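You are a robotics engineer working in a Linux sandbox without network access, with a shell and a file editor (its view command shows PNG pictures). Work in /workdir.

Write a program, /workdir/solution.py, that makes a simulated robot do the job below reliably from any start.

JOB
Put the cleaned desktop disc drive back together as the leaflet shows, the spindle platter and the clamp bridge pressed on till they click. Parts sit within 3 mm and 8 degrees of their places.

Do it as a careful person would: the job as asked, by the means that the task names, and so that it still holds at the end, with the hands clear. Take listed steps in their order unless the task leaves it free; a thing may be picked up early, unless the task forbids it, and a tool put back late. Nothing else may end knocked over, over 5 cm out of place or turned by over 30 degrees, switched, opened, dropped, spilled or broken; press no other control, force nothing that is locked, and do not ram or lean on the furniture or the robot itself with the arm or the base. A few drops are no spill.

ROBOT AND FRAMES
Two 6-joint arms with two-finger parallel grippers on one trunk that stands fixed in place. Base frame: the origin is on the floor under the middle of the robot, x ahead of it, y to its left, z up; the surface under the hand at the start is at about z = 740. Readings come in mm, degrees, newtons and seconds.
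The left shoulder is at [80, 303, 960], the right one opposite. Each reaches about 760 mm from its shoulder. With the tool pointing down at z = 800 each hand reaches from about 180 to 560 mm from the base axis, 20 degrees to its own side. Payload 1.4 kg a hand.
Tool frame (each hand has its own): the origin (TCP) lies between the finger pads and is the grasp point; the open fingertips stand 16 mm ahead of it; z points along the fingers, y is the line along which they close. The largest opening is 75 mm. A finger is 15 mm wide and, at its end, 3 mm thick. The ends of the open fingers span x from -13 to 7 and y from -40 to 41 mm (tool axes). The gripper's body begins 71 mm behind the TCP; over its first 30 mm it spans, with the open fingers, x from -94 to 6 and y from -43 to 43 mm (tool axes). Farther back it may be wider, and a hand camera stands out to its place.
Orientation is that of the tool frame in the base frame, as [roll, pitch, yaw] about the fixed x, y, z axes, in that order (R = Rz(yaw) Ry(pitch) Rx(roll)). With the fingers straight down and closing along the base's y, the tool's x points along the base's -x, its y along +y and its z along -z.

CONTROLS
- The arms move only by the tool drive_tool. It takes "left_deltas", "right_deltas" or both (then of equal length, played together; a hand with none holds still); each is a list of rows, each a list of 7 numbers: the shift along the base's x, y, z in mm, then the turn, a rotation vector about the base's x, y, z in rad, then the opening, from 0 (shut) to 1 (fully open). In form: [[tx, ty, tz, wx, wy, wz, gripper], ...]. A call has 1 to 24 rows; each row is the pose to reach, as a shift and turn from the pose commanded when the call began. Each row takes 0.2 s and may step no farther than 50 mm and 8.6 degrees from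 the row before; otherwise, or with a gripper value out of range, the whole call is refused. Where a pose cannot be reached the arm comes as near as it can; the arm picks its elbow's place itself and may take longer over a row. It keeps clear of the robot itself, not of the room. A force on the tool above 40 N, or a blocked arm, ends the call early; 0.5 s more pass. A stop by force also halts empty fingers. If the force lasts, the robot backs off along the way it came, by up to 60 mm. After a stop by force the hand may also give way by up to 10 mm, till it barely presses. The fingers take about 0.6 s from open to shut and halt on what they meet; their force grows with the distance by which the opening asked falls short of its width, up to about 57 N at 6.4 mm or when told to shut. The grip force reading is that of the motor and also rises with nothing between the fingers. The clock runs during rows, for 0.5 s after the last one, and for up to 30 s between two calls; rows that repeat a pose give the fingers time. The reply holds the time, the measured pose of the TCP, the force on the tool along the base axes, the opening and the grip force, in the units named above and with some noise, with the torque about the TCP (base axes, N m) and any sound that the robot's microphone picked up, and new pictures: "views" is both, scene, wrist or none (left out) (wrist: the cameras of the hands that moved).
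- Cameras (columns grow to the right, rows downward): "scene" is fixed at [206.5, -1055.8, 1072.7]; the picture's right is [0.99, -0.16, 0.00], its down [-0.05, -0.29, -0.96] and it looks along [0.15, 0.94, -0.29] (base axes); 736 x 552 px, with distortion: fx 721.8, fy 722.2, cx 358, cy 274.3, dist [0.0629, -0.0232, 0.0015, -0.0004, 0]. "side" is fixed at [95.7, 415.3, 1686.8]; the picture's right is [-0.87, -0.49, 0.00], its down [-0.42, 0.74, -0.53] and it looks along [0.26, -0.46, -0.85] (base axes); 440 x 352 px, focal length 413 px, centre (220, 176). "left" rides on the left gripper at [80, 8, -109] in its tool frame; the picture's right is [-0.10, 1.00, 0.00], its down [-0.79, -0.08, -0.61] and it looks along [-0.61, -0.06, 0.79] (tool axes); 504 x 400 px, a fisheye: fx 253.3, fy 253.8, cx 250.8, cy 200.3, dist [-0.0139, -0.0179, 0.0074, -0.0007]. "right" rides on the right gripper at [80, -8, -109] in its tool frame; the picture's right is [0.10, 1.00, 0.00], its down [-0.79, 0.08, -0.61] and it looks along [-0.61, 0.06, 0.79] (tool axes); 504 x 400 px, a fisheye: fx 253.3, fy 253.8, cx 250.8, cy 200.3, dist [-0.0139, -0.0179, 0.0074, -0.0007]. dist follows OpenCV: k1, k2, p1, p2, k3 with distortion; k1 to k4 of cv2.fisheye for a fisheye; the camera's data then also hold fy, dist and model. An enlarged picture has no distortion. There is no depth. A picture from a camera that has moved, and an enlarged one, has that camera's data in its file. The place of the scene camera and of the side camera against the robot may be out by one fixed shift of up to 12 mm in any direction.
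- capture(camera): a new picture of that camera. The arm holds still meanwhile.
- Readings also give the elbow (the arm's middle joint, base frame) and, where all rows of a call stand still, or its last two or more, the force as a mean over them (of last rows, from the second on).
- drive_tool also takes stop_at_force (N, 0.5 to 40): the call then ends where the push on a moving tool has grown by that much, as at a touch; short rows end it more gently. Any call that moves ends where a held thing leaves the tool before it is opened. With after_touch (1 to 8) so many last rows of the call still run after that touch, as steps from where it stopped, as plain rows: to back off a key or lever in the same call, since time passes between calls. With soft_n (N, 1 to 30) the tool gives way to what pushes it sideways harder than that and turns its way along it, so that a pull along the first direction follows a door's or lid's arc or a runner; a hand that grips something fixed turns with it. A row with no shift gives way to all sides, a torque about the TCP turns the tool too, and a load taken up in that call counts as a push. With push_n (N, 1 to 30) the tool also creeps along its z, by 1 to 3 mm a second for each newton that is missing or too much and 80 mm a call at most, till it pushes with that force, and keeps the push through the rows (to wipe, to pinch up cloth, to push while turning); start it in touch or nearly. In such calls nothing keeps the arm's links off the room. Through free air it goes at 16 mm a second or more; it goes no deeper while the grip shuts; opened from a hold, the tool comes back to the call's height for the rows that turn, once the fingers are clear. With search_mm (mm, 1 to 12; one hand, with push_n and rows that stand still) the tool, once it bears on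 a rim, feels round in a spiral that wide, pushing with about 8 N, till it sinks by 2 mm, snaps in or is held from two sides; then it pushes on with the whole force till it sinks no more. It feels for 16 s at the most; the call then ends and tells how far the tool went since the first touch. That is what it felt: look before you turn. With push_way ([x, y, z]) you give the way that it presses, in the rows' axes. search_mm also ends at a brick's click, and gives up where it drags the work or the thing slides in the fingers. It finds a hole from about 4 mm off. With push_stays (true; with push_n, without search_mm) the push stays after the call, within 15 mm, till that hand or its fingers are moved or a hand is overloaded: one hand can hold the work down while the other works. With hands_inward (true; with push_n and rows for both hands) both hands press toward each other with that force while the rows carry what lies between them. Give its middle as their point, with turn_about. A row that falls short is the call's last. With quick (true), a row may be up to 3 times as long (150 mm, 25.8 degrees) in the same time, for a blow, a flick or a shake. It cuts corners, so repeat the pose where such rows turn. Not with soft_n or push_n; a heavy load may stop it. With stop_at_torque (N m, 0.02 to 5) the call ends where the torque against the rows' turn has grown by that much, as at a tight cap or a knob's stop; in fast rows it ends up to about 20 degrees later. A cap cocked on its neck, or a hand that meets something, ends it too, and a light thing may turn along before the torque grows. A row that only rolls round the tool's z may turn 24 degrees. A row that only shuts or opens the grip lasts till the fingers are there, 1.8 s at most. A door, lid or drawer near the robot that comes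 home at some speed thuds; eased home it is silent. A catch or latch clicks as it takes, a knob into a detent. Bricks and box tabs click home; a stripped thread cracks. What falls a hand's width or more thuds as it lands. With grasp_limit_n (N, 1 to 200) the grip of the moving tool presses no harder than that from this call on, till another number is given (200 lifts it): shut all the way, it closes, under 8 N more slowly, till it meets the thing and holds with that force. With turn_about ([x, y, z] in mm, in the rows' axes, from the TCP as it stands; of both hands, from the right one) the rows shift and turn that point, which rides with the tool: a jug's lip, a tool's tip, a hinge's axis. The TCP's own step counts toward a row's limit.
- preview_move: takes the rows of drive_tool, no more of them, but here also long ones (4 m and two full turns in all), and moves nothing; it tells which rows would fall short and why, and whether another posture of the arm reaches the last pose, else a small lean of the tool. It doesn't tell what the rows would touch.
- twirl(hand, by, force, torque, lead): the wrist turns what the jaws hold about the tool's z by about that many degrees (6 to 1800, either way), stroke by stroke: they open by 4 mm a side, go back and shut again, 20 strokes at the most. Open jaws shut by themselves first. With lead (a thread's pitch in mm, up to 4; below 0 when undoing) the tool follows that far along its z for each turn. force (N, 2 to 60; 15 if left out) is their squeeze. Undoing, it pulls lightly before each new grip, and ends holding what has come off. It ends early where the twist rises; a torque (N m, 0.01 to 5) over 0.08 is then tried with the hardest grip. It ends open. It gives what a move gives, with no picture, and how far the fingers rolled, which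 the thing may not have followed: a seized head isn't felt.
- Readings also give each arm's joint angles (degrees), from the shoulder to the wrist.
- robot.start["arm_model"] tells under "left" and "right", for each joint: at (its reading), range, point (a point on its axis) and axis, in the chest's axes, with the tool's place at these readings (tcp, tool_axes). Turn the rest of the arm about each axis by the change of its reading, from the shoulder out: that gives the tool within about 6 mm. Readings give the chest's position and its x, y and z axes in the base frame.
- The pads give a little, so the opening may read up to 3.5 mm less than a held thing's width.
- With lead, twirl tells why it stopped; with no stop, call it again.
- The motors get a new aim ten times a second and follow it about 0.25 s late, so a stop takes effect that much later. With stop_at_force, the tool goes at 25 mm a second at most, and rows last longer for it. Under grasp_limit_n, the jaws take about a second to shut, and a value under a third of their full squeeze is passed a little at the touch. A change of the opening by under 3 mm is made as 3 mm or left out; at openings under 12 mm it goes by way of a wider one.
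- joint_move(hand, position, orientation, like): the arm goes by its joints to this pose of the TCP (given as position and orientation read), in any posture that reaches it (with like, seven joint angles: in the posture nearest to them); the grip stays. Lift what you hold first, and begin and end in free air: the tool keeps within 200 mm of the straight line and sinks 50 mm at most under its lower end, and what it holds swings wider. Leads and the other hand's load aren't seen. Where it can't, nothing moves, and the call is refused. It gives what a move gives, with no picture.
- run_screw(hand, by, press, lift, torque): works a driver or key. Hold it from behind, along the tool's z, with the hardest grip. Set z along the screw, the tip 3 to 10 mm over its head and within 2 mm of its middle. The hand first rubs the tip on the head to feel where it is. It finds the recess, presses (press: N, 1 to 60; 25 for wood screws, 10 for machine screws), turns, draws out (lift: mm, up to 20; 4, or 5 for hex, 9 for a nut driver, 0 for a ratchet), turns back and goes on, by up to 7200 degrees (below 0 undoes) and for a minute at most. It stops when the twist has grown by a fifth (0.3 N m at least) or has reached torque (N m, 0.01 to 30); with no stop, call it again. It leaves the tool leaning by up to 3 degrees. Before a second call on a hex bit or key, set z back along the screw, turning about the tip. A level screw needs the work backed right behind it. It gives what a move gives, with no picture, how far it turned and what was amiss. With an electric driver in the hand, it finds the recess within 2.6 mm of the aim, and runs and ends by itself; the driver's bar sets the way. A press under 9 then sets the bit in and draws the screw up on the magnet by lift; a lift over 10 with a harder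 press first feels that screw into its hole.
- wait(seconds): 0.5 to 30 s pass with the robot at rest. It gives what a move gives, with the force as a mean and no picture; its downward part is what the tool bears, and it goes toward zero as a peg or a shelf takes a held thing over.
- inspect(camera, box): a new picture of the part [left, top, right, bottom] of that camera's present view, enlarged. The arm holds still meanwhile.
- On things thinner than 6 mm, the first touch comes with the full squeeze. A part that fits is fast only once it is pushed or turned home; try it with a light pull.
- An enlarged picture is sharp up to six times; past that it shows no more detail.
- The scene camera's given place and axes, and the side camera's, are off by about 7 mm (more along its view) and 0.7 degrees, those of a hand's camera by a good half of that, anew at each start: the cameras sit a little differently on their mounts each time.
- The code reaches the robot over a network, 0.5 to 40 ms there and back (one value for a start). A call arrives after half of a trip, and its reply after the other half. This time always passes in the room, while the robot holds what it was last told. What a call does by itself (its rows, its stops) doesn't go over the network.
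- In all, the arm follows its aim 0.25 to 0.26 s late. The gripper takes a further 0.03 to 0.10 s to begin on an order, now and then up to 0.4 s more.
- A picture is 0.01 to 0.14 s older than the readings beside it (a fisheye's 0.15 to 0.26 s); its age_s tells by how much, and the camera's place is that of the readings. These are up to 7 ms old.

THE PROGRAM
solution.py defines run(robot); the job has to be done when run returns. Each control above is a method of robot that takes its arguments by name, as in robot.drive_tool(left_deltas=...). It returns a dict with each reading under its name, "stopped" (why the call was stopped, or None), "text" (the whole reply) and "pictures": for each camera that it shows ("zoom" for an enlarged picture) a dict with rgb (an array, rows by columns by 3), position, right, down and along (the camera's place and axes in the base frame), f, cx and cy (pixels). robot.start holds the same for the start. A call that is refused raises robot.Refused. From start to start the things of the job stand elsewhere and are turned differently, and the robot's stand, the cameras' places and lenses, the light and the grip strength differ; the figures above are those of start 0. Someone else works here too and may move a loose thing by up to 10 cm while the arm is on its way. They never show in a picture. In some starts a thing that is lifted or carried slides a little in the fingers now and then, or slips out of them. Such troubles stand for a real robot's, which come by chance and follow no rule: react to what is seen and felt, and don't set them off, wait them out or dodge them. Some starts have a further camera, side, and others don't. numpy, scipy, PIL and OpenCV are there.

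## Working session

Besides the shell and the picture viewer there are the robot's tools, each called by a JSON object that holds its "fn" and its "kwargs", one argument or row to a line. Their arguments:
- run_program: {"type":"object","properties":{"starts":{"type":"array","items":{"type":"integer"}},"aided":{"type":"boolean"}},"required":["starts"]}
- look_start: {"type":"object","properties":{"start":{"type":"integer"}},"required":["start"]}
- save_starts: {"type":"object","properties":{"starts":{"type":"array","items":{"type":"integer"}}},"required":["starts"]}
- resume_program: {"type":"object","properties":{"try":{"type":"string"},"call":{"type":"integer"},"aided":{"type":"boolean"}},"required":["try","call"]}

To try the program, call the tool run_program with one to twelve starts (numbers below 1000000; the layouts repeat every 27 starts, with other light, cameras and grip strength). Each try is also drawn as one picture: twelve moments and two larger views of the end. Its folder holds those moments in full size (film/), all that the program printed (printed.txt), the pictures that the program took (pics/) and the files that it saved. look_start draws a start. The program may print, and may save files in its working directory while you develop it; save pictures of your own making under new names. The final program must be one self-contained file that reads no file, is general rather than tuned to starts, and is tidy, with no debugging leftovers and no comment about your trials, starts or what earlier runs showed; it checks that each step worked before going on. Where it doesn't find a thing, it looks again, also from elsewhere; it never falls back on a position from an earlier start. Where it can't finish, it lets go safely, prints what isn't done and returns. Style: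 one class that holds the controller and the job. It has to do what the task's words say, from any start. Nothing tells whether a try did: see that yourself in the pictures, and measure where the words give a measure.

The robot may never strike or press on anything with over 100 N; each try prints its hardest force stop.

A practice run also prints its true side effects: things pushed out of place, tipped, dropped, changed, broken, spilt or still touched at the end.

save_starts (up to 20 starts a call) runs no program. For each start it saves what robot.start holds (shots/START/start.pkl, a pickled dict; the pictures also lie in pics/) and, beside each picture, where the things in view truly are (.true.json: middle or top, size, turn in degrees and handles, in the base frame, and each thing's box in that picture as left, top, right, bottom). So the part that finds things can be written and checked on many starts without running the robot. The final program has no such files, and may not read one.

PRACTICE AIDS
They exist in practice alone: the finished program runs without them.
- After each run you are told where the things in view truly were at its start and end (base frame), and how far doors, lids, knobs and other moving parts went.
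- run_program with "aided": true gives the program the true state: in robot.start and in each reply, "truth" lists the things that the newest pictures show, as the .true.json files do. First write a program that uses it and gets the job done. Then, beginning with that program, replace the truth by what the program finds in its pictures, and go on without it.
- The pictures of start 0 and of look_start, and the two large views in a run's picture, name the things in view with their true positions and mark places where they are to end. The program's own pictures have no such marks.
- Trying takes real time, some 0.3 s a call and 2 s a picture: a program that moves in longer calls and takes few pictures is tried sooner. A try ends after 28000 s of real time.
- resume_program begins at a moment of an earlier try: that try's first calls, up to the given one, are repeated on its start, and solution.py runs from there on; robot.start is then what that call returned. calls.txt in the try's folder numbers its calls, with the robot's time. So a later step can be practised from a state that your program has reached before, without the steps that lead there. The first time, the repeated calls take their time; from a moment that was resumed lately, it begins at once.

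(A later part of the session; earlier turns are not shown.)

```bash
cd /workdir; export OMP_NUM_THREADS=1 OPENBLAS_NUM_THREADS=1; (timeout 500 python3 dev/p2.py 0 1 2 3 4 5 6 7 8 9 10 11 12 > /tmp/pa.txt 2>&1 &  timeout 500 python3 dev/p2.py 13 14 15 16 17 18 19 20 21 22 23 24 25 26 > /tmp/pb.txt 2>&1; wait); cat /tmp/pa.txt /tmp/pb.txt | cut -c1-300
```

```text
0 1+4s |15| boaR28>(524,-374,-80) boaR0 damR-10 damR0 damR0 damR0 yelR28 redR0 whiR0 decR28 plaR0 picR10 loaR0 briL10>(380,0,140) briR0 claR0
1 17+3s whiL10>(398,110) damR10>(470,-154) chaR28>(398,-22,180) |10| boaR0 damR0 damR-10 damR28 FAIL-damper yelR0 redR0 whiL0 decR20 plaR50>(470,-154) plaR0 picR0 loaL0 briL0 claL0
2 12+3s decL0>(308,176,0) chaR10>(362,-44,-80) |9| boaR28 damR10 damR-10 damR0 damR35>(434,-154) damR0 yelR0 redR0 whiR0 decL0 plaR0 picR0 loaL0 briL0 claL0
3 6+3s chaL10>(416,0,160) |11| boaR0 damR-10 damL-10 damR10 damL28 yelR10 redR10 whiR20 decR0 plaR35>(506,-154) plaR0 picR0 loaL10 briL0 claL0
4 11+4s chaL10>(416,44,-19) |18| boaR20 damL-10 damR28 damR35>(488,-154) damR0 damL35 yelR0 redR50>(488,-154) redR0 whiR0 decL35>(380,242,119) decL0 plaR0 picR20 loaL10 briL10 claL0
5 19+3s claR10>(290,-88) damR10>(416,-110) chaL10>(398,22,-40) |6| boaR10 damL-10 damR20 damR0 damL-10 yelR0 redR0 whiR0 decR10 plaL0 picR10 loaL0 briL0 claR10
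6 11+6s chaL10>(452,0,-140) |21| boaR10 damR20 damR35 damR41>(326,0) damL0 FAIL-damper yelR10 redR10 whiR50>(542,-88)[6] whiR20 decR0 plaR46>(470,-154) plaR0 picR0 loaL20 briL28>(488,264,0) briL0 claL10
7 12+3s whiR0>(398,-132) chaL10>(452,0,-140) |11| boaR0 damR20 damR0 damL0 damR28 yelR10 redL10 whiR20 decR0 plaR10 picR0 loaL20 briL20 claL10
8 6+3s chaL0>(308,66,80) |8| boaR0 damL-10 damR10 damR0 damR28 yelL10 redL28 whiR0 decR0 plaL0 FAIL-pickup loaL0 briL0 claL0
9 12+4s decR0>(434,-286,100) chaL0>(362,-22,-100) |14| boaR28 damR10 damR28 damL35>(452,88) damL0 damL41>(488,-44) damR10 yelR10 redR10 whiL10 decR0 plaR0 picR0 loaL0 briL0 claL0
10 12+4s yelL10>(344,66) chaR10>(398,-66,-80) |11| boaR46>(470,-462,-120)[6] boaR0 damR10 damR0 damR0 damR0 yelR0 redR0 whiL50>(452,88) whiL0 decR0 plaR0 FAIL-pickup loaL10 briL10 claL10
11 12+6s chaR46>(452,-462,100) |20| boaR41>(560,-330,-120)[6] boaR10 damR-10 damR-10 damR41>(488,-352) damR0 decR0>(416,-132,160) damR0 yelR10 redR0 whiR20 decR0 plaR0 picR28 loaL10>(452,-22,160) loaR0 briL20>(416,-22,100) briR0 claL10>(398,-22) claR0
12 6+4s |19| boaR28 damR20 damR-10 damR28 damR20 yelR0 redR20 whiR0 decR10>(398,-286,0) decR10 plaR0 picR20 loaR20 briL0>(290,-88,80) briR0 claR10
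13 12+4s decR0>(434,-506,40) chaR41>(470,-242,180) |14| boaR20 damR10 damR10 damR20 damR0 yelR20 redR10 whiR0 decR0 plaR0 picR10 loaR0 briL20>(434,-66,-19) briR0 claL10>(380,-44) claR0
14 6+4s chaL-10>(416,110,-160) |13| boaR20 damR20 damR10 damR20>(380,-22) damL0 damL20 yelL10 redL0 whiL0 decR0>(380,-66,160) decL0 plaL0 picL28 loaL10 briL0 claL0
15 17+4s redL0>(434,154) damR10>(488,-110) chaL20>(452,-22,-80) |14| boaR10 damL20 damR-10 damR0 damR50>(488,-132) damR0 yelR0 redL10 whiL0 decR10 plaR20 picR20 loaL10 briL10 claL10
16 12+4s damL10>(290,44) chaL0>(380,132,40) |13| boaR28>(506,66,-40) boaL0 damR10>(308,0) damL-10 damL-10 damL0 damL0 yelR20 redR20 whiR10 decL10 plaR20 picL-10 loaL0 briL0 claL10
17 24+3s whiL10>(344,176) claL0>(398,176) damR10>(380,-88) chaL28>(398,44,-160) |11| boaR0 damR10 damR-10 damR20 damR28 yelR10 redR28 whiL0 decR0 plaR0 picR0 loaL0 briL0 claL0
18 18+3s claR10>(416,-198) whiR0>(344,-198) chaR10>(434,-66,-120) |11| boaR50>(524,-418,-100)[7] boaR10 damR10 damR-10 damR20 damR0 yelR0 redR0 whiR0 decR0 plaR0 picR0 loaL0 briL0 claR0
19 12+3s damL0>(290,132) chaL0>(362,44,-59) |10| boaR20 damL-10 damL10 damL0 damR41>(434,-66) damR0 yelR0 redR10 whiL0 decR20 plaR0 picR0 loaL0 briL10 claL0
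20 6+4s chaL0>(398,0,119) |12| boaR0 damR-10 damR-10 damR0 damL41>(470,110) damL0 yelL0 redR20 whiR0 decR10 plaL0 picR41>(380,-154,40) picR0 loaL10 briL0 claL0
21 6+3s chaL10>(398,44,40) |12| boaR10 damR-10 damR20 damR20 damR20 yelL10 redR20 whiR10 decR0 plaR0 picR0 loaL0 briL0 claR28
22 12+3s chaL0>(416,88,0) |16| boaR20 damL-10 damL10 damR28 damR35 yelR10 redL0 whiL0 decR20 plaL0 picR28 loaL0 briL10 claL0
23 6+4s |19| boaR20>(398,-22,-80) boaL0 damL0 damL10 damL20 damR20 yelR46>(398,0) yelL0 redL20 whiL10 decL20 plaR0>(362,0) plaL0 picL0 loaL0 briL0 claL0
24 13+3s plaL10>(488,44) chaL-10>(362,22,-80) |10| boaR20 damL-10 damR-10 damL10 damR0 yelR35 redR0 whiR0 decR0 plaL0 picR0 loaL10 briL20 claL0
25 6+3s chaR0>(470,-110,0) |11| boaR0 damR-10 damR10 damR0 damR20 yelR0 redR0 whiR0 decR0 plaR0 picR10 loaR35 briL28>(344,-88,100) briR0 claR0
26 6+3s chaR10>(416,-44,119) |6| boaR0 damR-10 damR-10 damR0 damL0 yelR20 redR0 whiR10 decR0 plaR0 picR0 loaL0 briL10 claR0
```

{"fn": "run_program", "kwargs": {
  "starts": [28,35,37,38,40,31,45,21,26,36],
  "aided": true
}}

```text
start 28: the program ran to its end; ended at 804 s after 906 calls; force stops 0; side effects: none; picture: runs/029_start28/film.png
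truly, at the start (base frame, mm): drive chassis middle [585.0, -37.0, 762.0], turned 173.0 degrees; controller board middle [475.0, -360.0, 753.0], turned -107.0 degrees; rubber damper middle [465.0, -58.0, 744.0], turned 169.0 degrees; rubber damper middle [450.0, -288.0, 744.0], turned -173.0 degrees; rubber damper middle [495.0, -465.0, 745.0], turned 114.0 degrees; rubber damper middle [611.0, -176.0, 744.0], turned -84.0 degrees; motor deck middle [514.0, -496.0, 754.0], turned 107.0 degrees; laser pickup middle [425.0, -188.0, 745.0], turned 105.0 degrees; large gear middle [392.0, -4.0, 747.0], turned -38.0 degrees; small gear middle [387.0, -481.0, 747.0], turned -54.0 degrees; medium gear middle [348.0, -207.0, 747.0], turned 116.0 degrees; disc loader middle [552.0, 180.0, 756.0], turned -89.0 degrees; clamp disc middle [429.0, 163.0, 746.0], turned 166.0 degrees; spindle platter middle [744.0, -285.0, 745.0], turned 61.0 degrees; clamp bridge middle [451.0, 320.0, 753.0], turned -18.0 degrees; antistatic pad middle [451.0, 320.0, 744.0], turned -108.0 degrees
truly, at the end (base frame, mm): drive chassis middle [414.0, -47.0, 762.0], turned 179.0 degrees; controller board middle [413.0, -67.0, 748.0], turned 179.0 degrees; rubber damper middle [451.0, -109.0, 748.0], turned -127.0 degrees; rubber damper middle [423.0, -191.0, 754.0], turned -143.0 degrees; rubber damper middle [495.0, -465.0, 745.0], turned 114.0 degrees; rubber damper middle [375.0, -109.0, 748.0], turned -66.0 degrees; motor deck middle [514.0, -496.0, 754.0], turned 107.0 degrees; laser pickup middle [425.0, -188.0, 745.0], turned 105.0 degrees; large gear middle [397.0, 109.0, 747.0], turned -27.0 degrees; small gear middle [387.0, -481.0, 747.0], turned -54.0 degrees; medium gear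 middle [348.0, -207.0, 747.0], turned 116.0 degrees; disc loader middle [552.0, 180.0, 756.0], turned -89.0 degrees; clamp disc middle [429.0, 163.0, 746.0], turned 166.0 degrees; spindle platter middle [744.0, -285.0, 745.0], turned 61.0 degrees; clamp bridge middle [451.0, 320.0, 753.0], turned -18.0 degrees; antistatic pad middle [451.0, 320.0, 744.0], turned -108.0 degrees
f150 Setback: the damper was not gripped well.
f194 Setback: the damper has slipped out of the fingers.
f239 Setback: the damper was not gripped well.
f364 Setback: there is no way to go on with the damper.
f466 Setback: there is no way to go on with the damper.
f569 Setback: there is no way to go on with the damper.
f569 Not fitted: damper, damper, yellow gear, red gear, white gear, deck, platter, pickup, loader, bridge, clamp.
moves 10 plunges 3 real 1389 cpu 254

start 35: the program ran to its end; ended at 971 s after 954 calls; force stops 0; side effects: none; picture: runs/029_start35/film.png
truly, at the start (base frame, mm): drive chassis middle [298.0, 176.0, 762.0], turned 1.0 degrees; controller board middle [469.0, -81.0, 753.0], turned -62.0 degrees; rubber damper middle [422.0, -6.0, 744.0], turned -173.0 degrees; rubber damper middle [406.0, 152.0, 744.0], turned -103.0 degrees; rubber damper middle [471.0, -171.0, 744.0], turned 173.0 degrees; rubber damper middle [603.0, -74.0, 744.0], turned 129.0 degrees; motor deck middle [322.0, -251.0, 756.0], turned 84.0 degrees; large gear middle [299.0, -73.0, 747.0], turned -39.0 degrees; small gear middle [593.0, 62.0, 747.0], turned 100.0 degrees; medium gear middle [547.0, 198.0, 747.0], turned -129.0 degrees; disc loader middle [351.0, 389.0, 756.0], turned -76.0 degrees; clamp disc middle [382.0, 605.0, 746.0], turned 127.0 degrees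; spindle platter middle [504.0, 100.0, 745.0], turned 140.0 degrees; clamp bridge middle [418.0, 542.0, 753.0], turned -2.0 degrees; antistatic pad middle [354.0, 390.0, 747.0], turned -76.0 degrees; flat return box lid flap middle [418.0, -457.0, 741.0], turned to 0.0 degrees (shut 90.0, open 0.0)
truly, at the end (base frame, mm): drive chassis middle [327.0, 68.0, 762.0], turned 60.0 degrees; controller board middle [310.0, 77.0, 748.0], turned 59.0 degrees; rubber damper middle [293.0, 131.0, 748.0], turned -140.0 degrees; rubber damper middle [254.0, 66.0, 748.0], turned -56.0 degrees; rubber damper middle [327.0, 23.0, 748.0], turned -166.0 degrees; rubber damper middle [366.0, 89.0, 748.0], turned 54.0 degrees; motor deck middle [310.0, 77.0, 761.0], turned 60.0 degrees; laser pickup middle [294.0, 86.0, 760.0], turned 60.0 degrees; large gear middle [361.0, 11.0, 751.0], turned -27.0 degrees; small gear middle [377.0, 37.0, 751.0], turned 49.0 degrees; medium gear middle [389.0, 59.0, 751.0], turned -153.0 degrees; disc loader middle [331.0, 66.0, 769.0], turned 60.0 degrees; clamp disc middle [334.0, 63.0, 781.0], turned 43.0 degrees; spindle platter middle [334.0, 64.0, 768.0], turned -157.0 degrees; clamp bridge middle [334.0, 64.0, 781.0], turned -120.0 degrees; antistatic pad middle [354.0, 390.0, 747.0], turned -76.0 degrees
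truly, parts that move: flat return box lid flap turns from 90 (shut) to 0 (open) degrees: 0 at the start, 0 to 0 on the way, 0 at the end; flat return box left lid wing turns from 90 (shut) to 0 (open) degrees: 0 at the start, 0 to 0 on the way, 0 at the end
f199 Setback: the damper is not where it should be.
f246 Setback: the damper was not gripped well.
f549 The drive is assembled.
moves 18 plunges 25 real 1563 cpu 134

start 37: the program ran to its end; ended at 962 s after 922 calls; force stops 0; side effects: none; picture: runs/029_start37/film.png
truly, at the start (base frame, mm): drive chassis middle [557.0, -45.0, 762.0], turned 1.0 degrees; controller board middle [704.0, -209.0, 753.0], turned -87.0 degrees; rubber damper middle [377.0, -257.0, 744.0], turned -177.0 degrees; rubber damper middle [533.0, -381.0, 744.0], turned 112.0 degrees; rubber damper middle [472.0, -271.0, 744.0], turned -8.0 degrees; rubber damper middle [528.0, -291.0, 744.0], turned -102.0 degrees; motor deck middle [432.0, -353.0, 756.0], turned -76.0 degrees; laser pickup middle [444.0, -329.0, 745.0], turned 144.0 degrees; large gear middle [687.0, 38.0, 747.0], turned -9.0 degrees; small gear middle [488.0, -233.0, 747.0], turned 169.0 degrees; medium gear middle [361.0, -45.0, 747.0], turned 34.0 degrees; disc loader middle [502.0, 185.0, 756.0], turned -83.0 degrees; clamp disc middle [368.0, 162.0, 746.0], turned 71.0 degrees; spindle platter middle [391.0, -183.0, 745.0], turned -135.0 degrees; clamp bridge middle [547.0, 366.0, 753.0], turned 21.0 degrees; antistatic pad middle [547.0, 366.0, 744.0], turned -69.0 degrees
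truly, at the end (base frame, mm): drive chassis middle [557.0, -375.0, 762.0], turned -120.0 degrees; controller board middle [574.0, -385.0, 748.0], turned -120.0 degrees; rubber damper middle [591.0, -439.0, 748.0], turned -79.0 degrees; rubber damper middle [557.0, -331.0, 748.0], turned 98.0 degrees; rubber damper middle [629.0, -374.0, 748.0], turned -31.0 degrees; rubber damper middle [519.0, -397.0, 748.0], turned -79.0 degrees; motor deck middle [573.0, -385.0, 761.0], turned -120.0 degrees; laser pickup middle [589.0, -395.0, 760.0], turned -120.0 degrees; large gear middle [523.0, -319.0, 751.0], turned -82.0 degrees; small gear middle [508.0, -344.0, 751.0], turned 169.0 degrees; medium gear middle [494.0, -367.0, 751.0], turned -12.0 degrees; disc loader middle [554.0, -373.0, 769.0], turned -120.0 degrees; clamp disc middle [551.0, -371.0, 781.0], turned -13.0 degrees; spindle platter middle [550.0, -371.0, 768.0], turned -167.0 degrees; clamp bridge middle [550.0, -371.0, 781.0], turned 60.0 degrees; antistatic pad middle [547.0, 366.0, 744.0], turned -69.0 degrees
truly, parts that move: flat return box lid flap turns from 90 (shut) to 0 (open) degrees: 0 at the start, 0 to 0 on the way, 0 at the end
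f255 Setback: the damper was not gripped well.
f378 Setback: the platter is not where it should be.
f524 The drive is assembled.
moves 24 plunges 17 real 1461 cpu 134

start 38: the program ran to its end; ended at 856 s after 789 calls; force stops 0; side effects: none; picture: runs/029_start38/film.png
truly, at the start (base frame, mm): drive chassis middle [622.0, 77.0, 762.0], turned -100.0 degrees; controller board middle [671.0, -299.0, 753.0], turned -102.0 degrees; rubber damper middle [656.0, -75.0, 744.0], turned -40.0 degrees; rubber damper middle [381.0, -24.0, 744.0], turned -68.0 degrees; rubber damper middle [525.0, -273.0, 745.0], turned 46.0 degrees; rubber damper middle [384.0, -247.0, 744.0], turned 7.0 degrees; motor deck middle [496.0, -221.0, 753.0], turned 53.0 degrees; laser pickup middle [629.0, -379.0, 745.0], turned 70.0 degrees; large gear middle [534.0, -73.0, 747.0], turned 67.0 degrees; small gear middle [432.0, -346.0, 747.0], turned 156.0 degrees; medium gear middle [470.0, -43.0, 747.0], turned 124.0 degrees; disc loader middle [578.0, 265.0, 756.0], turned -98.0 degrees; clamp disc middle [478.0, 117.0, 746.0], turned -72.0 degrees; spindle platter middle [422.0, 15.0, 745.0], turned 101.0 degrees; clamp bridge middle [580.0, 399.0, 753.0], turned -13.0 degrees; antistatic pad middle [580.0, 399.0, 744.0], turned -103.0 degrees
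truly, at the end (base frame, mm): drive chassis middle [471.0, -438.0, 762.0], turned 100.0 degrees; controller board middle [452.0, -442.0, 748.0], turned 99.0 degrees; motor deck middle [452.0, -441.0, 761.0], turned 100.0 degrees; laser pickup middle [434.0, -445.0, 760.0], turned 100.0 degrees; large gear middle [533.0, -460.0, 751.0], turned 22.0 degrees; small gear middle [528.0, -430.0, 751.0], turned 159.0 degrees; medium gear middle [524.0, -404.0, 751.0], turned 89.0 degrees; disc loader middle [475.0, -438.0, 769.0], turned 100.0 degrees; clamp disc middle [479.0, -437.0, 781.0], turned -100.0 degrees; spindle platter middle [478.0, -437.0, 768.0], turned 104.0 degrees; clamp bridge middle [479.0, -437.0, 781.0], turned -80.0 degrees; antistatic pad middle [580.0, 399.0, 744.0], turned -103.0 degrees; antistatic pad middle [582.0, 265.0, 747.0], turned -98.0 degrees; flat return box left lid wing middle [460.0, -697.0, 741.0], turned to 0.0 degrees (shut 90.0, open 0.0); flat return box lid flap middle [568.0, -607.0, 741.0], turned to 0.0 degrees (shut 90.0, open 0.0); antistatic pad middle [670.0, -309.0, 744.0], turned -86.0 degrees
truly, parts that move: flat return box lid flap turns from 90 (shut) to 0 (open) degrees: 0 at the start, 0 to 0 on the way, 0 at the end; flat return box left lid wing turns from 90 (shut) to 0 (open) degrees: 0 at the start, 0 to 0 on the way, 0 at the end
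f090 Setback: the board is not where it should be.
f120 Setback: the damper was not gripped well.
f388 Setback: the clamp is not where it should be.
f417 The drive is assembled.
moves 24 plunges 14 real 1272 cpu 99

start 40: the program ran to its end; ended at 736 s after 704 calls; force stops 0; side effects: none; picture: runs/029_start40/film.png
truly, at the start (base frame, mm): drive chassis middle [654.0, -20.0, 762.0], turned -169.0 degrees; controller board middle [622.0, -357.0, 753.0], turned -100.0 degrees; rubber damper middle [569.0, -245.0, 744.0], turned -177.0 degrees; rubber damper middle [527.0, -352.0, 744.0], turned -81.0 degrees; rubber damper middle [487.0, -406.0, 744.0], turned 27.0 degrees; rubber damper middle [510.0, -486.0, 744.0], turned 112.0 degrees; motor deck middle [480.0, -208.0, 748.0], turned 168.0 degrees; laser pickup middle [556.0, -403.0, 745.0], turned 77.0 degrees; large gear middle [467.0, -98.0, 747.0], turned -60.0 degrees; small gear middle [574.0, -203.0, 747.0], turned -32.0 degrees; medium gear middle [605.0, -434.0, 747.0], turned -103.0 degrees; disc loader middle [435.0, 61.0, 746.0], turned 170.0 degrees; clamp disc middle [465.0, 241.0, 746.0], turned 128.0 degrees; spindle platter middle [395.0, -424.0, 745.0], turned 59.0 degrees; clamp bridge middle [513.0, 314.0, 753.0], turned 5.0 degrees; antistatic pad middle [593.0, 150.0, 747.0], turned -90.0 degrees
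truly, at the end (base frame, mm): drive chassis middle [468.0, -229.0, 762.0], turned 180.0 degrees; controller board middle [468.0, -249.0, 748.0], turned -180.0 degrees; rubber damper middle [430.0, -291.0, 748.0], turned -33.0 degrees; rubber damper middle [506.0, -207.0, 748.0], turned -65.0 degrees; rubber damper middle [505.0, -291.0, 748.0], turned 33.0 degrees; rubber damper middle [429.0, -207.0, 748.0], turned -154.0 degrees; motor deck middle [467.0, -248.0, 761.0], turned 180.0 degrees; laser pickup middle [467.0, -268.0, 760.0], turned 180.0 degrees; large gear middle [500.0, -171.0, 751.0], turned -84.0 degrees; small gear middle [470.0, -171.0, 751.0], turned 54.0 degrees; medium gear middle [444.0, -171.0, 751.0], turned -66.0 degrees; disc loader middle [467.0, -225.0, 769.0], turned 180.0 degrees; clamp disc middle [468.0, -221.0, 781.0], turned 140.0 degrees; spindle platter middle [467.0, -221.0, 768.0], turned 95.0 degrees; clamp bridge middle [468.0, -221.0, 781.0], turned 0.0 degrees; antistatic pad middle [513.0, 314.0, 744.0], turned -85.0 degrees
truly, parts that move: flat return box lid flap turns from 90 (shut) to 0 (open) degrees: 0 at the start, 0 to 0 on the way, 0 at the end
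f195 Setback: the red gear is not where it should be.
f244 Setback: the deck has slipped out of the fingers.
f285 Setback: the pickup is not where it should be.
f396 The drive is assembled.
moves 21 plunges 14 real 1115 cpu 99

start 31: the program ran to its end; ended at 771 s after 704 calls; force stops 1, the hardest at 40 N; side effects: none; picture: runs/029_start31/film.png
truly, at the start (base frame, mm): drive chassis middle [423.0, 60.0, 762.0], turned 121.0 degrees; controller board middle [556.0, -219.0, 753.0], turned -112.0 degrees; rubber damper middle [397.0, 306.0, 744.0], turned 60.0 degrees; rubber damper middle [656.0, -299.0, 744.0], turned -87.0 degrees; rubber damper middle [646.0, 142.0, 744.0], turned -144.0 degrees; rubber damper middle [350.0, -222.0, 744.0], turned 103.0 degrees; motor deck middle [627.0, 34.0, 748.0], turned 141.0 degrees; laser pickup middle [475.0, -94.0, 745.0], turned -123.0 degrees; large gear middle [440.0, -222.0, 747.0], turned -14.0 degrees; small gear middle [678.0, -76.0, 747.0], turned -124.0 degrees; medium gear middle [353.0, -129.0, 747.0], turned -52.0 degrees; disc loader middle [537.0, 305.0, 756.0], turned -102.0 degrees; clamp disc middle [421.0, 452.0, 746.0], turned -97.0 degrees; spindle platter middle [423.0, -327.0, 745.0], turned 92.0 degrees; clamp bridge middle [546.0, 439.0, 753.0], turned -3.0 degrees; antistatic pad middle [541.0, 304.0, 747.0], turned -102.0 degrees
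truly, at the end (base frame, mm): drive chassis middle [411.0, 26.0, 762.0], turned -21.0 degrees; controller board middle [418.0, 44.0, 748.0], turned -21.0 degrees; rubber damper middle [469.0, 70.0, 748.0], turned 28.0 degrees; rubber damper middle [398.0, 97.0, 748.0], turned 6.0 degrees; motor deck middle [418.0, 43.0, 761.0], turned -21.0 degrees; laser pickup middle [424.0, 60.0, 760.0], turned -21.0 degrees; large gear middle [361.0, -16.0, 751.0], turned 14.0 degrees; small gear middle [389.0, -28.0, 751.0], turned -142.0 degrees; medium gear middle [413.0, -36.0, 751.0], turned -48.0 degrees; disc loader middle [411.0, 22.0, 769.0], turned -21.0 degrees; clamp disc middle [410.0, 19.0, 781.0], turned 147.0 degrees; spindle platter middle [409.0, 18.0, 768.0], turned 72.0 degrees; clamp bridge middle [409.0, 19.0, 781.0], turned -21.0 degrees; antistatic pad middle [546.0, 438.0, 744.0], turned -93.0 degrees; antistatic pad middle [541.0, 304.0, 747.0], turned -102.0 degrees; flat return box left lid wing middle [411.0, -647.0, 741.0], turned to 0.0 degrees (shut 90.0, open 0.0)
truly, parts that move: flat return box lid flap turns from 90 (shut) to 0 (open) degrees: 0 at the start, 0 to 0 on the way, 0 at the end; flat return box left lid wing turns from 90 (shut) to 0 (open) degrees: 0 at the start, 0 to 0 on the way, 0 at the end
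f127 Setback: the damper has slipped out of the fingers.
f394 The drive is assembled.
moves 19 plunges 15 real 1187 cpu 95

start 45: the program ran to its end; ended at 763 s after 919 calls; force stops 0; side effects: none; picture: runs/029_start45/film.png
truly, at the start (base frame, mm): drive chassis middle [560.0, -84.0, 762.0], turned -111.0 degrees; controller board middle [697.0, -388.0, 753.0], turned -54.0 degrees; rubber damper middle [424.0, -233.0, 744.0], turned -110.0 degrees; rubber damper middle [359.0, -148.0, 744.0], turned -102.0 degrees; rubber damper middle [448.0, -459.0, 744.0], turned -149.0 degrees; rubber damper middle [543.0, -353.0, 744.0], turned -75.0 degrees; motor deck middle [426.0, -351.0, 748.0], turned 84.0 degrees; laser pickup middle [369.0, -535.0, 745.0], turned 120.0 degrees; large gear middle [355.0, -82.0, 747.0], turned 127.0 degrees; small gear middle [407.0, -455.0, 747.0], turned 49.0 degrees; medium gear middle [499.0, -227.0, 747.0], turned -41.0 degrees; disc loader middle [497.0, 116.0, 756.0], turned -87.0 degrees; clamp disc middle [416.0, -112.0, 746.0], turned 83.0 degrees; spindle platter middle [526.0, -547.0, 745.0], turned -97.0 degrees; clamp bridge middle [519.0, 264.0, 753.0], turned 36.0 degrees; antistatic pad middle [593.0, -285.0, 745.0], turned -90.0 degrees
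truly, at the end (base frame, mm): drive chassis middle [433.0, -68.0, 762.0], turned -100.0 degrees; controller board middle [452.0, -71.0, 748.0], turned -100.0 degrees; rubber damper middle [487.0, -116.0, 748.0], turned 14.0 degrees; rubber damper middle [405.0, -102.0, 748.0], turned 16.0 degrees; rubber damper middle [418.0, -27.0, 748.0], turned -130.0 degrees; rubber damper middle [500.0, -42.0, 748.0], turned 3.0 degrees; motor deck middle [426.0, -351.0, 748.0], turned 84.0 degrees; laser pickup middle [369.0, -535.0, 745.0], turned 120.0 degrees; large gear middle [341.0, 69.0, 747.0], turned 139.0 degrees; small gear middle [407.0, -455.0, 747.0], turned 49.0 degrees; medium gear middle [499.0, -227.0, 747.0], turned -41.0 degrees; disc loader middle [497.0, 116.0, 756.0], turned -87.0 degrees; clamp disc middle [414.0, -197.0, 746.0], turned 72.0 degrees; spindle platter middle [526.0, -547.0, 745.0], turned -97.0 degrees; clamp bridge middle [519.0, 264.0, 753.0], turned 36.0 degrees; antistatic pad middle [519.0, 264.0, 744.0], turned -54.0 degrees
truly, parts that move: flat return box lid flap turns from 90 (shut) to 0 (open) degrees: 0 at the start, 0 to 0 on the way, 0 at the end
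f171 Setback: the damper is not where it should be.
f214 Setback: the damper has slipped out of the fingers.
f371 Setback: there is no way to go on with the damper.
f485 Setback: there is no way to go on with the damper.
f598 Setback: there is no way to go on with the damper.
f598 Not fitted: damper, yellow gear, red gear, white gear, deck, platter, pickup, loader, bridge, clamp.
moves 11 plunges 8 real 1378 cpu 238

start 21: the program ran to its end; ended at 675 s after 643 calls; force stops 0; side effects: none; picture: runs/029_start21/film.png
truly, at the start (base frame, mm): drive chassis middle [454.0, -10.0, 762.0], turned 94.0 degrees; controller board middle [550.0, -380.0, 753.0], turned -126.0 degrees; rubber damper middle [464.0, -364.0, 744.0], turned 13.0 degrees; rubber damper middle [313.0, -369.0, 744.0], turned 78.0 degrees; rubber damper middle [573.0, -79.0, 744.0], turned -46.0 degrees; rubber damper middle [618.0, -262.0, 744.0], turned -11.0 degrees; motor deck middle [416.0, -259.0, 754.0], turned -36.0 degrees; laser pickup middle [467.0, -439.0, 745.0], turned -93.0 degrees; large gear middle [549.0, -157.0, 747.0], turned 77.0 degrees; small gear middle [560.0, -480.0, 747.0], turned 136.0 degrees; medium gear middle [314.0, -46.0, 747.0], turned 176.0 degrees; disc loader middle [546.0, 171.0, 756.0], turned -83.0 degrees; clamp disc middle [619.0, -100.0, 746.0], turned -21.0 degrees; spindle platter middle [409.0, -450.0, 745.0], turned 133.0 degrees; clamp bridge middle [471.0, 293.0, 753.0], turned -7.0 degrees; antistatic pad middle [471.0, 293.0, 744.0], turned -97.0 degrees
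truly, at the end (base frame, mm): drive chassis middle [395.0, 28.0, 762.0], turned 59.0 degrees; controller board middle [377.0, 39.0, 748.0], turned 60.0 degrees; rubber damper middle [322.0, 27.0, 748.0], turned 19.0 degrees; rubber damper middle [360.0, 92.0, 748.0], turned 149.0 degrees; rubber damper middle [432.0, 50.0, 748.0], turned -18.0 degrees; rubber damper middle [394.0, -15.0, 748.0], turned 27.0 degrees; motor deck middle [378.0, 38.0, 761.0], turned 60.0 degrees; laser pickup middle [363.0, 47.0, 760.0], turned 60.0 degrees; large gear middle [429.0, -28.0, 751.0], turned 113.0 degrees; small gear middle [444.0, -3.0, 751.0], turned -167.0 degrees; medium gear middle [457.0, 20.0, 751.0], turned -161.0 degrees; disc loader middle [399.0, 26.0, 769.0], turned 60.0 degrees; clamp disc middle [401.0, 25.0, 781.0], turned -45.0 degrees; spindle platter middle [402.0, 24.0, 768.0], turned -109.0 degrees; clamp bridge middle [402.0, 24.0, 781.0], turned -121.0 degrees; antistatic pad middle [471.0, 293.0, 744.0], turned -97.0 degrees
f390 The drive is assembled.
moves 15 plunges 15 real 1053 cpu 86

start 26: the program ran to its end; ended at 695 s after 643 calls; force stops 1, the hardest at 40 N; side effects: none; picture: runs/029_start26/film.png
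truly, at the start (base frame, mm): drive chassis middle [461.0, 25.0, 762.0], turned 100.0 degrees; controller board middle [538.0, -316.0, 753.0], turned -99.0 degrees; rubber damper middle [259.0, -220.0, 744.0], turned -137.0 degrees; rubber damper middle [343.0, 24.0, 744.0], turned 94.0 degrees; rubber damper middle [307.0, -63.0, 744.0], turned -99.0 degrees; rubber damper middle [306.0, -488.0, 744.0], turned -45.0 degrees; motor deck middle [461.0, -198.0, 758.0], turned -156.0 degrees; laser pickup middle [422.0, -310.0, 745.0], turned 94.0 degrees; large gear middle [359.0, -201.0, 747.0], turned -87.0 degrees; small gear middle [323.0, -360.0, 747.0], turned 41.0 degrees; medium gear middle [576.0, -162.0, 747.0], turned 106.0 degrees; disc loader middle [456.0, 215.0, 756.0], turned -87.0 degrees; clamp disc middle [251.0, 47.0, 746.0], turned 107.0 degrees; spindle platter middle [524.0, -100.0, 745.0], turned -144.0 degrees; clamp bridge middle [526.0, 359.0, 753.0], turned -18.0 degrees; antistatic pad middle [493.0, -185.0, 745.0], turned -90.0 degrees
truly, at the end (base frame, mm): drive chassis middle [415.0, -43.0, 762.0], turned 120.0 degrees; controller board middle [398.0, -53.0, 748.0], turned 120.0 degrees; rubber damper middle [342.0, -41.0, 748.0], turned -162.0 degrees; rubber damper middle [453.0, -65.0, 748.0], turned 90.0 degrees; rubber damper middle [415.0, 1.0, 748.0], turned -31.0 degrees; motor deck middle [399.0, -52.0, 761.0], turned 120.0 degrees; laser pickup middle [382.0, -62.0, 760.0], turned 120.0 degrees; large gear middle [481.0, -42.0, 751.0], turned -76.0 degrees; small gear middle [467.0, -16.0, 751.0], turned 92.0 degrees; medium gear middle [453.0, 7.0, 751.0], turned 129.0 degrees; disc loader middle [419.0, -41.0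, 769.0], turned 120.0 degrees; clamp disc middle [423.0, -39.0, 781.0], turned 71.0 degrees; spindle platter middle [422.0, -39.0, 768.0], turned -38.0 degrees; clamp bridge middle [422.0, -39.0, 781.0], turned -60.0 degrees; antistatic pad middle [526.0, 359.0, 744.0], turned -108.0 degrees; antistatic pad middle [460.0, 215.0, 747.0], turned -87.0 degrees
truly, parts that move: flat return box lid flap turns from 90 (shut) to 0 (open) degrees: 0 at the start, 0 to 0 on the way, 0 at the end
f365 The drive is assembled.
moves 15 plunges 15 real 1063 cpu 82

start 36: the program ran to its end; ended at 823 s after 829 calls; force stops 1, the hardest at 40 N; side effects: none; picture: runs/029_start36/film.png
truly, at the start (base frame, mm): drive chassis middle [469.0, 102.0, 762.0], turned -82.0 degrees; controller board middle [645.0, -193.0, 753.0], turned -72.0 degrees; rubber damper middle [629.0, 64.0, 744.0], turned 111.0 degrees; rubber damper middle [633.0, -271.0, 744.0], turned -171.0 degrees; rubber damper middle [637.0, 27.0, 744.0], turned -38.0 degrees; rubber damper middle [331.0, -175.0, 744.0], turned -149.0 degrees; motor deck middle [389.0, -70.0, 748.0], turned 136.0 degrees; laser pickup middle [348.0, -243.0, 745.0], turned -90.0 degrees; large gear middle [561.0, 242.0, 747.0], turned 167.0 degrees; small gear middle [547.0, -252.0, 747.0], turned -157.0 degrees; medium gear middle [528.0, -183.0, 747.0], turned -126.0 degrees; disc loader middle [416.0, 298.0, 756.0], turned -90.0 degrees; clamp disc middle [311.0, 95.0, 746.0], turned 57.0 degrees; spindle platter middle [438.0, -198.0, 745.0], turned 176.0 degrees; clamp bridge middle [483.0, 479.0, 753.0], turned 27.0 degrees; antistatic pad middle [420.0, 298.0, 747.0], turned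 -90.0 degrees
truly, at the end (base frame, mm): drive chassis middle [401.0, 4.0, 762.0], turned -160.0 degrees; controller board middle [408.0, -16.0, 748.0], turned -160.0 degrees; rubber damper middle [445.0, 33.0, 747.0], turned 32.0 degrees; rubber damper middle [386.0, -68.0, 748.0], turned -165.0 degrees; rubber damper middle [429.0, 37.0, 748.0], turned -135.0 degrees; rubber damper middle [458.0, -42.0, 748.0], turned -144.0 degrees; motor deck middle [435.0, -281.0, 748.0], turned 80.0 degrees; laser pickup middle [348.0, -243.0, 745.0], turned -90.0 degrees; large gear middle [561.0, 242.0, 747.0], turned 167.0 degrees; small gear middle [547.0, -252.0, 747.0], turned -157.0 degrees; medium gear middle [585.0, -236.0, 747.0], turned -138.0 degrees; disc loader middle [416.0, 298.0, 756.0], turned -90.0 degrees; clamp disc middle [311.0, 95.0, 746.0], turned 57.0 degrees; spindle platter middle [438.0, -198.0, 745.0], turned 176.0 degrees; clamp bridge middle [483.0, 479.0, 753.0], turned 27.0 degrees; antistatic pad middle [420.0, 298.0, 747.0], turned -90.0 degrees
truly, parts that move: flat return box lid flap turns from 90 (shut) to 0 (open) degrees: 0 at the start, 0 to 0 on the way, 0 at the end
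f157 Setback: the damper has slipped out of the fingers.
f325 Setback: there is no way to go on with the damper.
f421 Setback: there is no way to go on with the damper.
f517 Setback: there is no way to go on with the damper.
f517 Not fitted: damper, yellow gear, red gear, white gear, deck, platter, pickup, loader, bridge, clamp.
moves 9 plunges 6 real 1357 cpu 222
```

```bash
cd /workdir; for s in 28 45 36 31 40; do echo "--- $s"; grep -n -E "^==|picked|shut|   !|Setback|seated|SLI" runs/029_start$s/log.txt | cut -c1-210 | grep -B7 -A3 -E "SLIP" ; done
```

```text
--- 28
240:  picked w 11.3 F 3.0 [1.4 0.3 3.5] [0.1 0.3 0.1]
269:  seated damper [   0.2    0.2    1.2   -0.3   -0.2 -119.4]
270:== damper R-10 w13 SEAT [0.4] t=333 real 576 call 335
273:  shut w 10.5 F 7.6
274:  shut w 8.3 F 25.2
275:  shut w 11.8 F 2.7
277:  picked w 11.8 F 2.6 [ 0.2  0.1 -0.5] [-0.   0.1  0. ]
278:  SLIP damper at [ 386.6 -123.2  792. ]
279:f194 Setback: the damper has slipped out of the fingers.
322:== damper R28 w13 SEAT [2.7] t=388 real 670 call 404
325:  shut w 10.2 F 8.1
--- 45
301:  shut w 7.8 F 33.6
302:  shut w 11.4 F 2.5
304:  picked w 11.4 F 2.7 [ 0.7 -1.6  1.3] [-0.1 -0.2 -0. ]
350:  seated damper [  0.4  -0.2   0.2  -0.1  -0.2 107.5]
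351:== damper R0 w13 SEAT [0.5] t=416 real 658 call 398
354:  shut w 11.7 F 2.8
356:  picked w 11.7 F 3.4 [ 0.  -0.4  1.5] [ 0.2 -0.5  0.1]
366:  SLIP damper at [ 404.4 -102.1  764. ]
367:f214 Setback: the damper has slipped out of the fingers.
525:f371 Setback: there is no way to go on with the damper.
640:f485 Setback: there is no way to go on with the damper.
--- 36
230:== damper L35 w13 SEAT [3.0] t=281 real 474 call 262
233:  shut w 8.3 F 23.9
234:  shut w 8.2 F 24.7
235:   ! stopped in row 3 (left hand): the force on the tool passed its limit at 40 N (the readings are from after the stop); the commanded pose is now the measured one []
236:  shut w 8.2 F 29.6
237:  shut w 11.7 F 3.2
239:  picked w 11.7 F 3.2 [ 2.4 -0.2  1.2] [ 0.2 -0.   0.2]
254:  SLIP damper at [428.3  33.6 759.2]
255:f157 Setback: the damper has slipped out of the fingers.
298:== damper L41 w13 >(488,132,0) [3.6] t=365 real 601 call 350
301:  shut w 8.3 F 24.2
--- 31
165:  picked w 11.4 F 4.7 [1.2 0.1 0.8] [-0.3  0.3  0.2]
193:  seated damper [  0.3  -0.3  -0.2  -0.   -0.2 -11.9]
194:== damper R35 w13 >(488,-176,0) [2.8] t=220 real 407 call 213
197:   ! stopped in row 1 (right hand): the force on the tool passed its limit at 40 N (the readings are from after the stop); the commanded pose is now the measured one []
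198:  shut w 8.7 F 46.3
199:  shut w 7.6 F 28.7
200:  shut w 11.4 F 3.5
201:  SLIP damper at [ 660.9 -299.8  752.3]
202:f127 Setback: the damper has slipped out of the fingers.
208:== damper L35 w13 SEAT [2.7] t=251 real 436 call 235
211:  shut w 10.6 F 7.3
--- 40
364:  seated red gear [  0.2   0.   -0.4   0.   -0.1 -95.5]
365:== white gear R0 w13 SEAT [0.0] t=384 real 603 call 392
368:  shut w 12.2 F 24.8
370:  picked w 12.2 F 24.8 [0.8 0.4 0.7] [-0.1  0.2 -0. ]
402:  seated white gear [  0.5  -0.2   0.6  -0.3   0.2 154.9]
403:== deck R0 w26 SEAT [0.3] t=414 real 659 call 425
406:  shut w 25.0 F 51.0
407:  SLIP deck at [ 437.4 -527.   761.6]
408:f244 Setback: the deck has slipped out of the fingers.
412:== deck R10 w26 SEAT [0.5] t=432 real 682 call 440
415:  shut w 25.0 F 51.1
```

```bash
cd /workdir; for s in 28 35 37 38 40 31 45 21 26 36; do echo "--- $s"; grep -E "^==|shut|   !|not gripped|SLI" runs/029_start$s/log.txt | grep -v snap | awk '/^==/{if(l)print l; l=$2" "$3; next} /shut/{l=l" | "$3"/"$5; next} {l=l" ## "substr($0,1,90)} END{print l}' | grep -E "damper|##" | cut -c1-260; done
```

```text
--- 28
damper R10 | 10.4/7.4 | 10.4/7.3 | 8.1/26.7 | 8.3/23.4 | 7.6/36.0 | 8.3/26.0 ## f150 Setback: the damper was not gripped well.
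damper R20 | 8.4/23.4 | 10.2/8.7 | 7.8/38.8 | 11.2/3.5
damper R0 | 8.3/23.2 | 7.8/37.1 | 8.3/27.5 | 7.8/31.4 | 11.3/2.9 ##   SLID damper [1.5 1.2 3.9] [0.4 0.3 0. ]
damper R-10 | 10.5/7.6 | 8.3/25.2 | 11.8/2.7 ##   SLIP damper at [ 386.6 -123.2  792. ]
damper R28 | 10.2/8.1 | 10.2/8.4 | 10.2/8.3 | 8.3/23.5 | 8.4/22.3 | 7.6/35.5 ## f239 Setback: the damper was not gripped well.
damper R35 | 8.1/26.0 | 8.1/25.5 | 7.8/38.5 | 11.5/2.8
damper R-10 | 8.1/26.8 | 7.8/28.4 | 11.3/3.0
--- 35
damper L-10 | 11.4/3.4
damper R10
damper L-10 | 11.8/3.4
damper R0 | 10.7/6.6
damper R28 | 8.4/21.8 | 10.3/7.9 | 8.1/25.9 | 8.4/22.6 | 10.3/8.3 | 8.5/22.1 ## f246 Setback: the damper was not gripped well.
damper R35 | 11.2/4.4
damper L0 | 10.3/7.8 | 8.5/22.1 | 11.2/3.5
bridge L0 | 39.3/54.3 ##   SLID bridge [-0.3  0.1  0.3] [0.2 4.3 0. ]
--- 37
damper R20 | 8.4/24.7 | 9.3/30.6 | 10.5/7.1 | 8.4/25.0 | 8.4/25.0 | 10.2/8.0
damper R-10 | 8.7/21.0 | 11.2/3.2
damper R0 | 11.8/2.7
damper R0 | 7.4/39.1 | 8.1/27.9 | 8.7/21.2 | 8.1/29.2 | 8.1/29.1 | 8.1/32.8 ## f255 Setback: the damper was not gripped well.
damper R10 | 8.4/21.3 | 11.2/3.2
--- 38
damper R-10 | 8.4/22.8 | 8.5/21.7 | 8.2/25.4 | 8.4/21.6 | 7.7/32.6 ##    ! None ['heard: thud'] | 7.8/30.4 ## f120 Setback: the damper was not gripped well.
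damper R0 | 10.6/6.7 | 11.3/2.7
damper R-10 | 11.7/3.1
damper R46 | 10.6/6.3 | 8.2/23.4 | 8.1/25.9 | 11.6/3.0
damper R0 | 11.3/3.8
damper R10 | 9.6/29.1 | 8.2/24.4 | 10.3/8.0 | 8.4/26.6 | 12.0/2.5 ##   SLID damper [0.8 0.7 4.1] [-0.1  0.4 -0. ]
--- 40
damper R10 | 8.6/21.6 | 11.2/3.5
damper R-10 | 8.3/27.3 | 10.6/7.6 | 11.2/3.6
damper R20 | 8.6/21.1 | 11.2/3.7
damper R0 | 11.8/2.9 ##   SLID damper [ 0.3 -0.9  3.6] [-0.2 -0.2  0. ]
deck R0 | 25.0/51.0 ##   SLIP deck at [ 437.4 -527.   761.6]
--- 31
damper R-10 | 8.0/33.6 | 11.4/3.4
damper L10 | 11.4/4.5
damper R35 ##    ! stopped in row 1 (right hand): the force on the tool passed its limit at 40 N (the re | 8.7/46.3 | 7.6/28.7 | 11.4/3.5 ##   SLIP damper at [ 660.9 -299.8  752.3]
damper L35 | 10.6/7.3 | 8.0/30.8 | 11.4/3.5
damper R41 | 11.0/5.2
damper R0 | 10.6/6.5 | 11.4/3.4
--- 45
damper R10 | 8.1/25.6 | 8.1/27.2 | 11.4/2.0
damper R-10 | 10.5/8.4 | 8.4/23.5 | 10.5/8.0 | 10.5/8.0 | 8.1/31.6 | 11.4/2.3
damper R0
damper R-10 | 7.8/37.0 | 7.8/33.6 | 11.4/2.5
damper R0 | 11.7/2.8 ##   SLIP damper at [ 404.4 -102.1  764. ]
--- 21
damper R-10 | 10.7/6.7
damper R10 | 11.7/3.0
damper R20 | 11.9/3.0
damper R20 | 7.7/35.3 | 8.2/27.2 | 11.6/2.7
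--- 26
damper R-10 ##    ! stopped in row 3 (right hand): the force on the tool passed its limit at 40 N (the re | 8.4/21.3 | 11.1/3.5
damper R-10 | 10.3/8.0 | 7.6/38.1 | 10.5/7.4 | 10.5/7.5 | 7.8/33.8 | 11.3/3.3
damper R0 | 8.4/22.2 | 8.4/24.3 | 7.8/34.5 | 11.3/3.3
damper L0 | 10.3/7.7 | 8.1/25.5 | 8.1/36.1 | 8.6/22.8 | 8.4/25.9 | 10.3/7.8
loader L0 | 37.3/52.6 ##   SLID loader [ 0.1  1.  -3.4] [ 4.1 -0.6 -0.1]
clamp R0 | 31.6/53.0 ##   SLID clamp [0.3 1.3 3.2] [-0.2 -0.1 -0. ]
--- 36
damper R10 | 8.3/24.9 | 11.8/2.9
damper R28 | 10.4/7.6 | 8.0/27.5 | 8.3/23.6 | 8.0/27.1 | 11.5/2.6
damper L35 | 8.3/23.9 | 8.2/24.7 ##    ! stopped in row 3 (left hand): the force on the tool passed its limit at 40 N (the rea | 8.2/29.6 | 11.7/3.2 ##   SLIP damper at [428.3  33.6 759.2]
damper L41 | 8.3/24.2 | 10.2/6.7 | 7.7/29.2 | 11.4/3.3
damper L0 | 11.7/2.7
```

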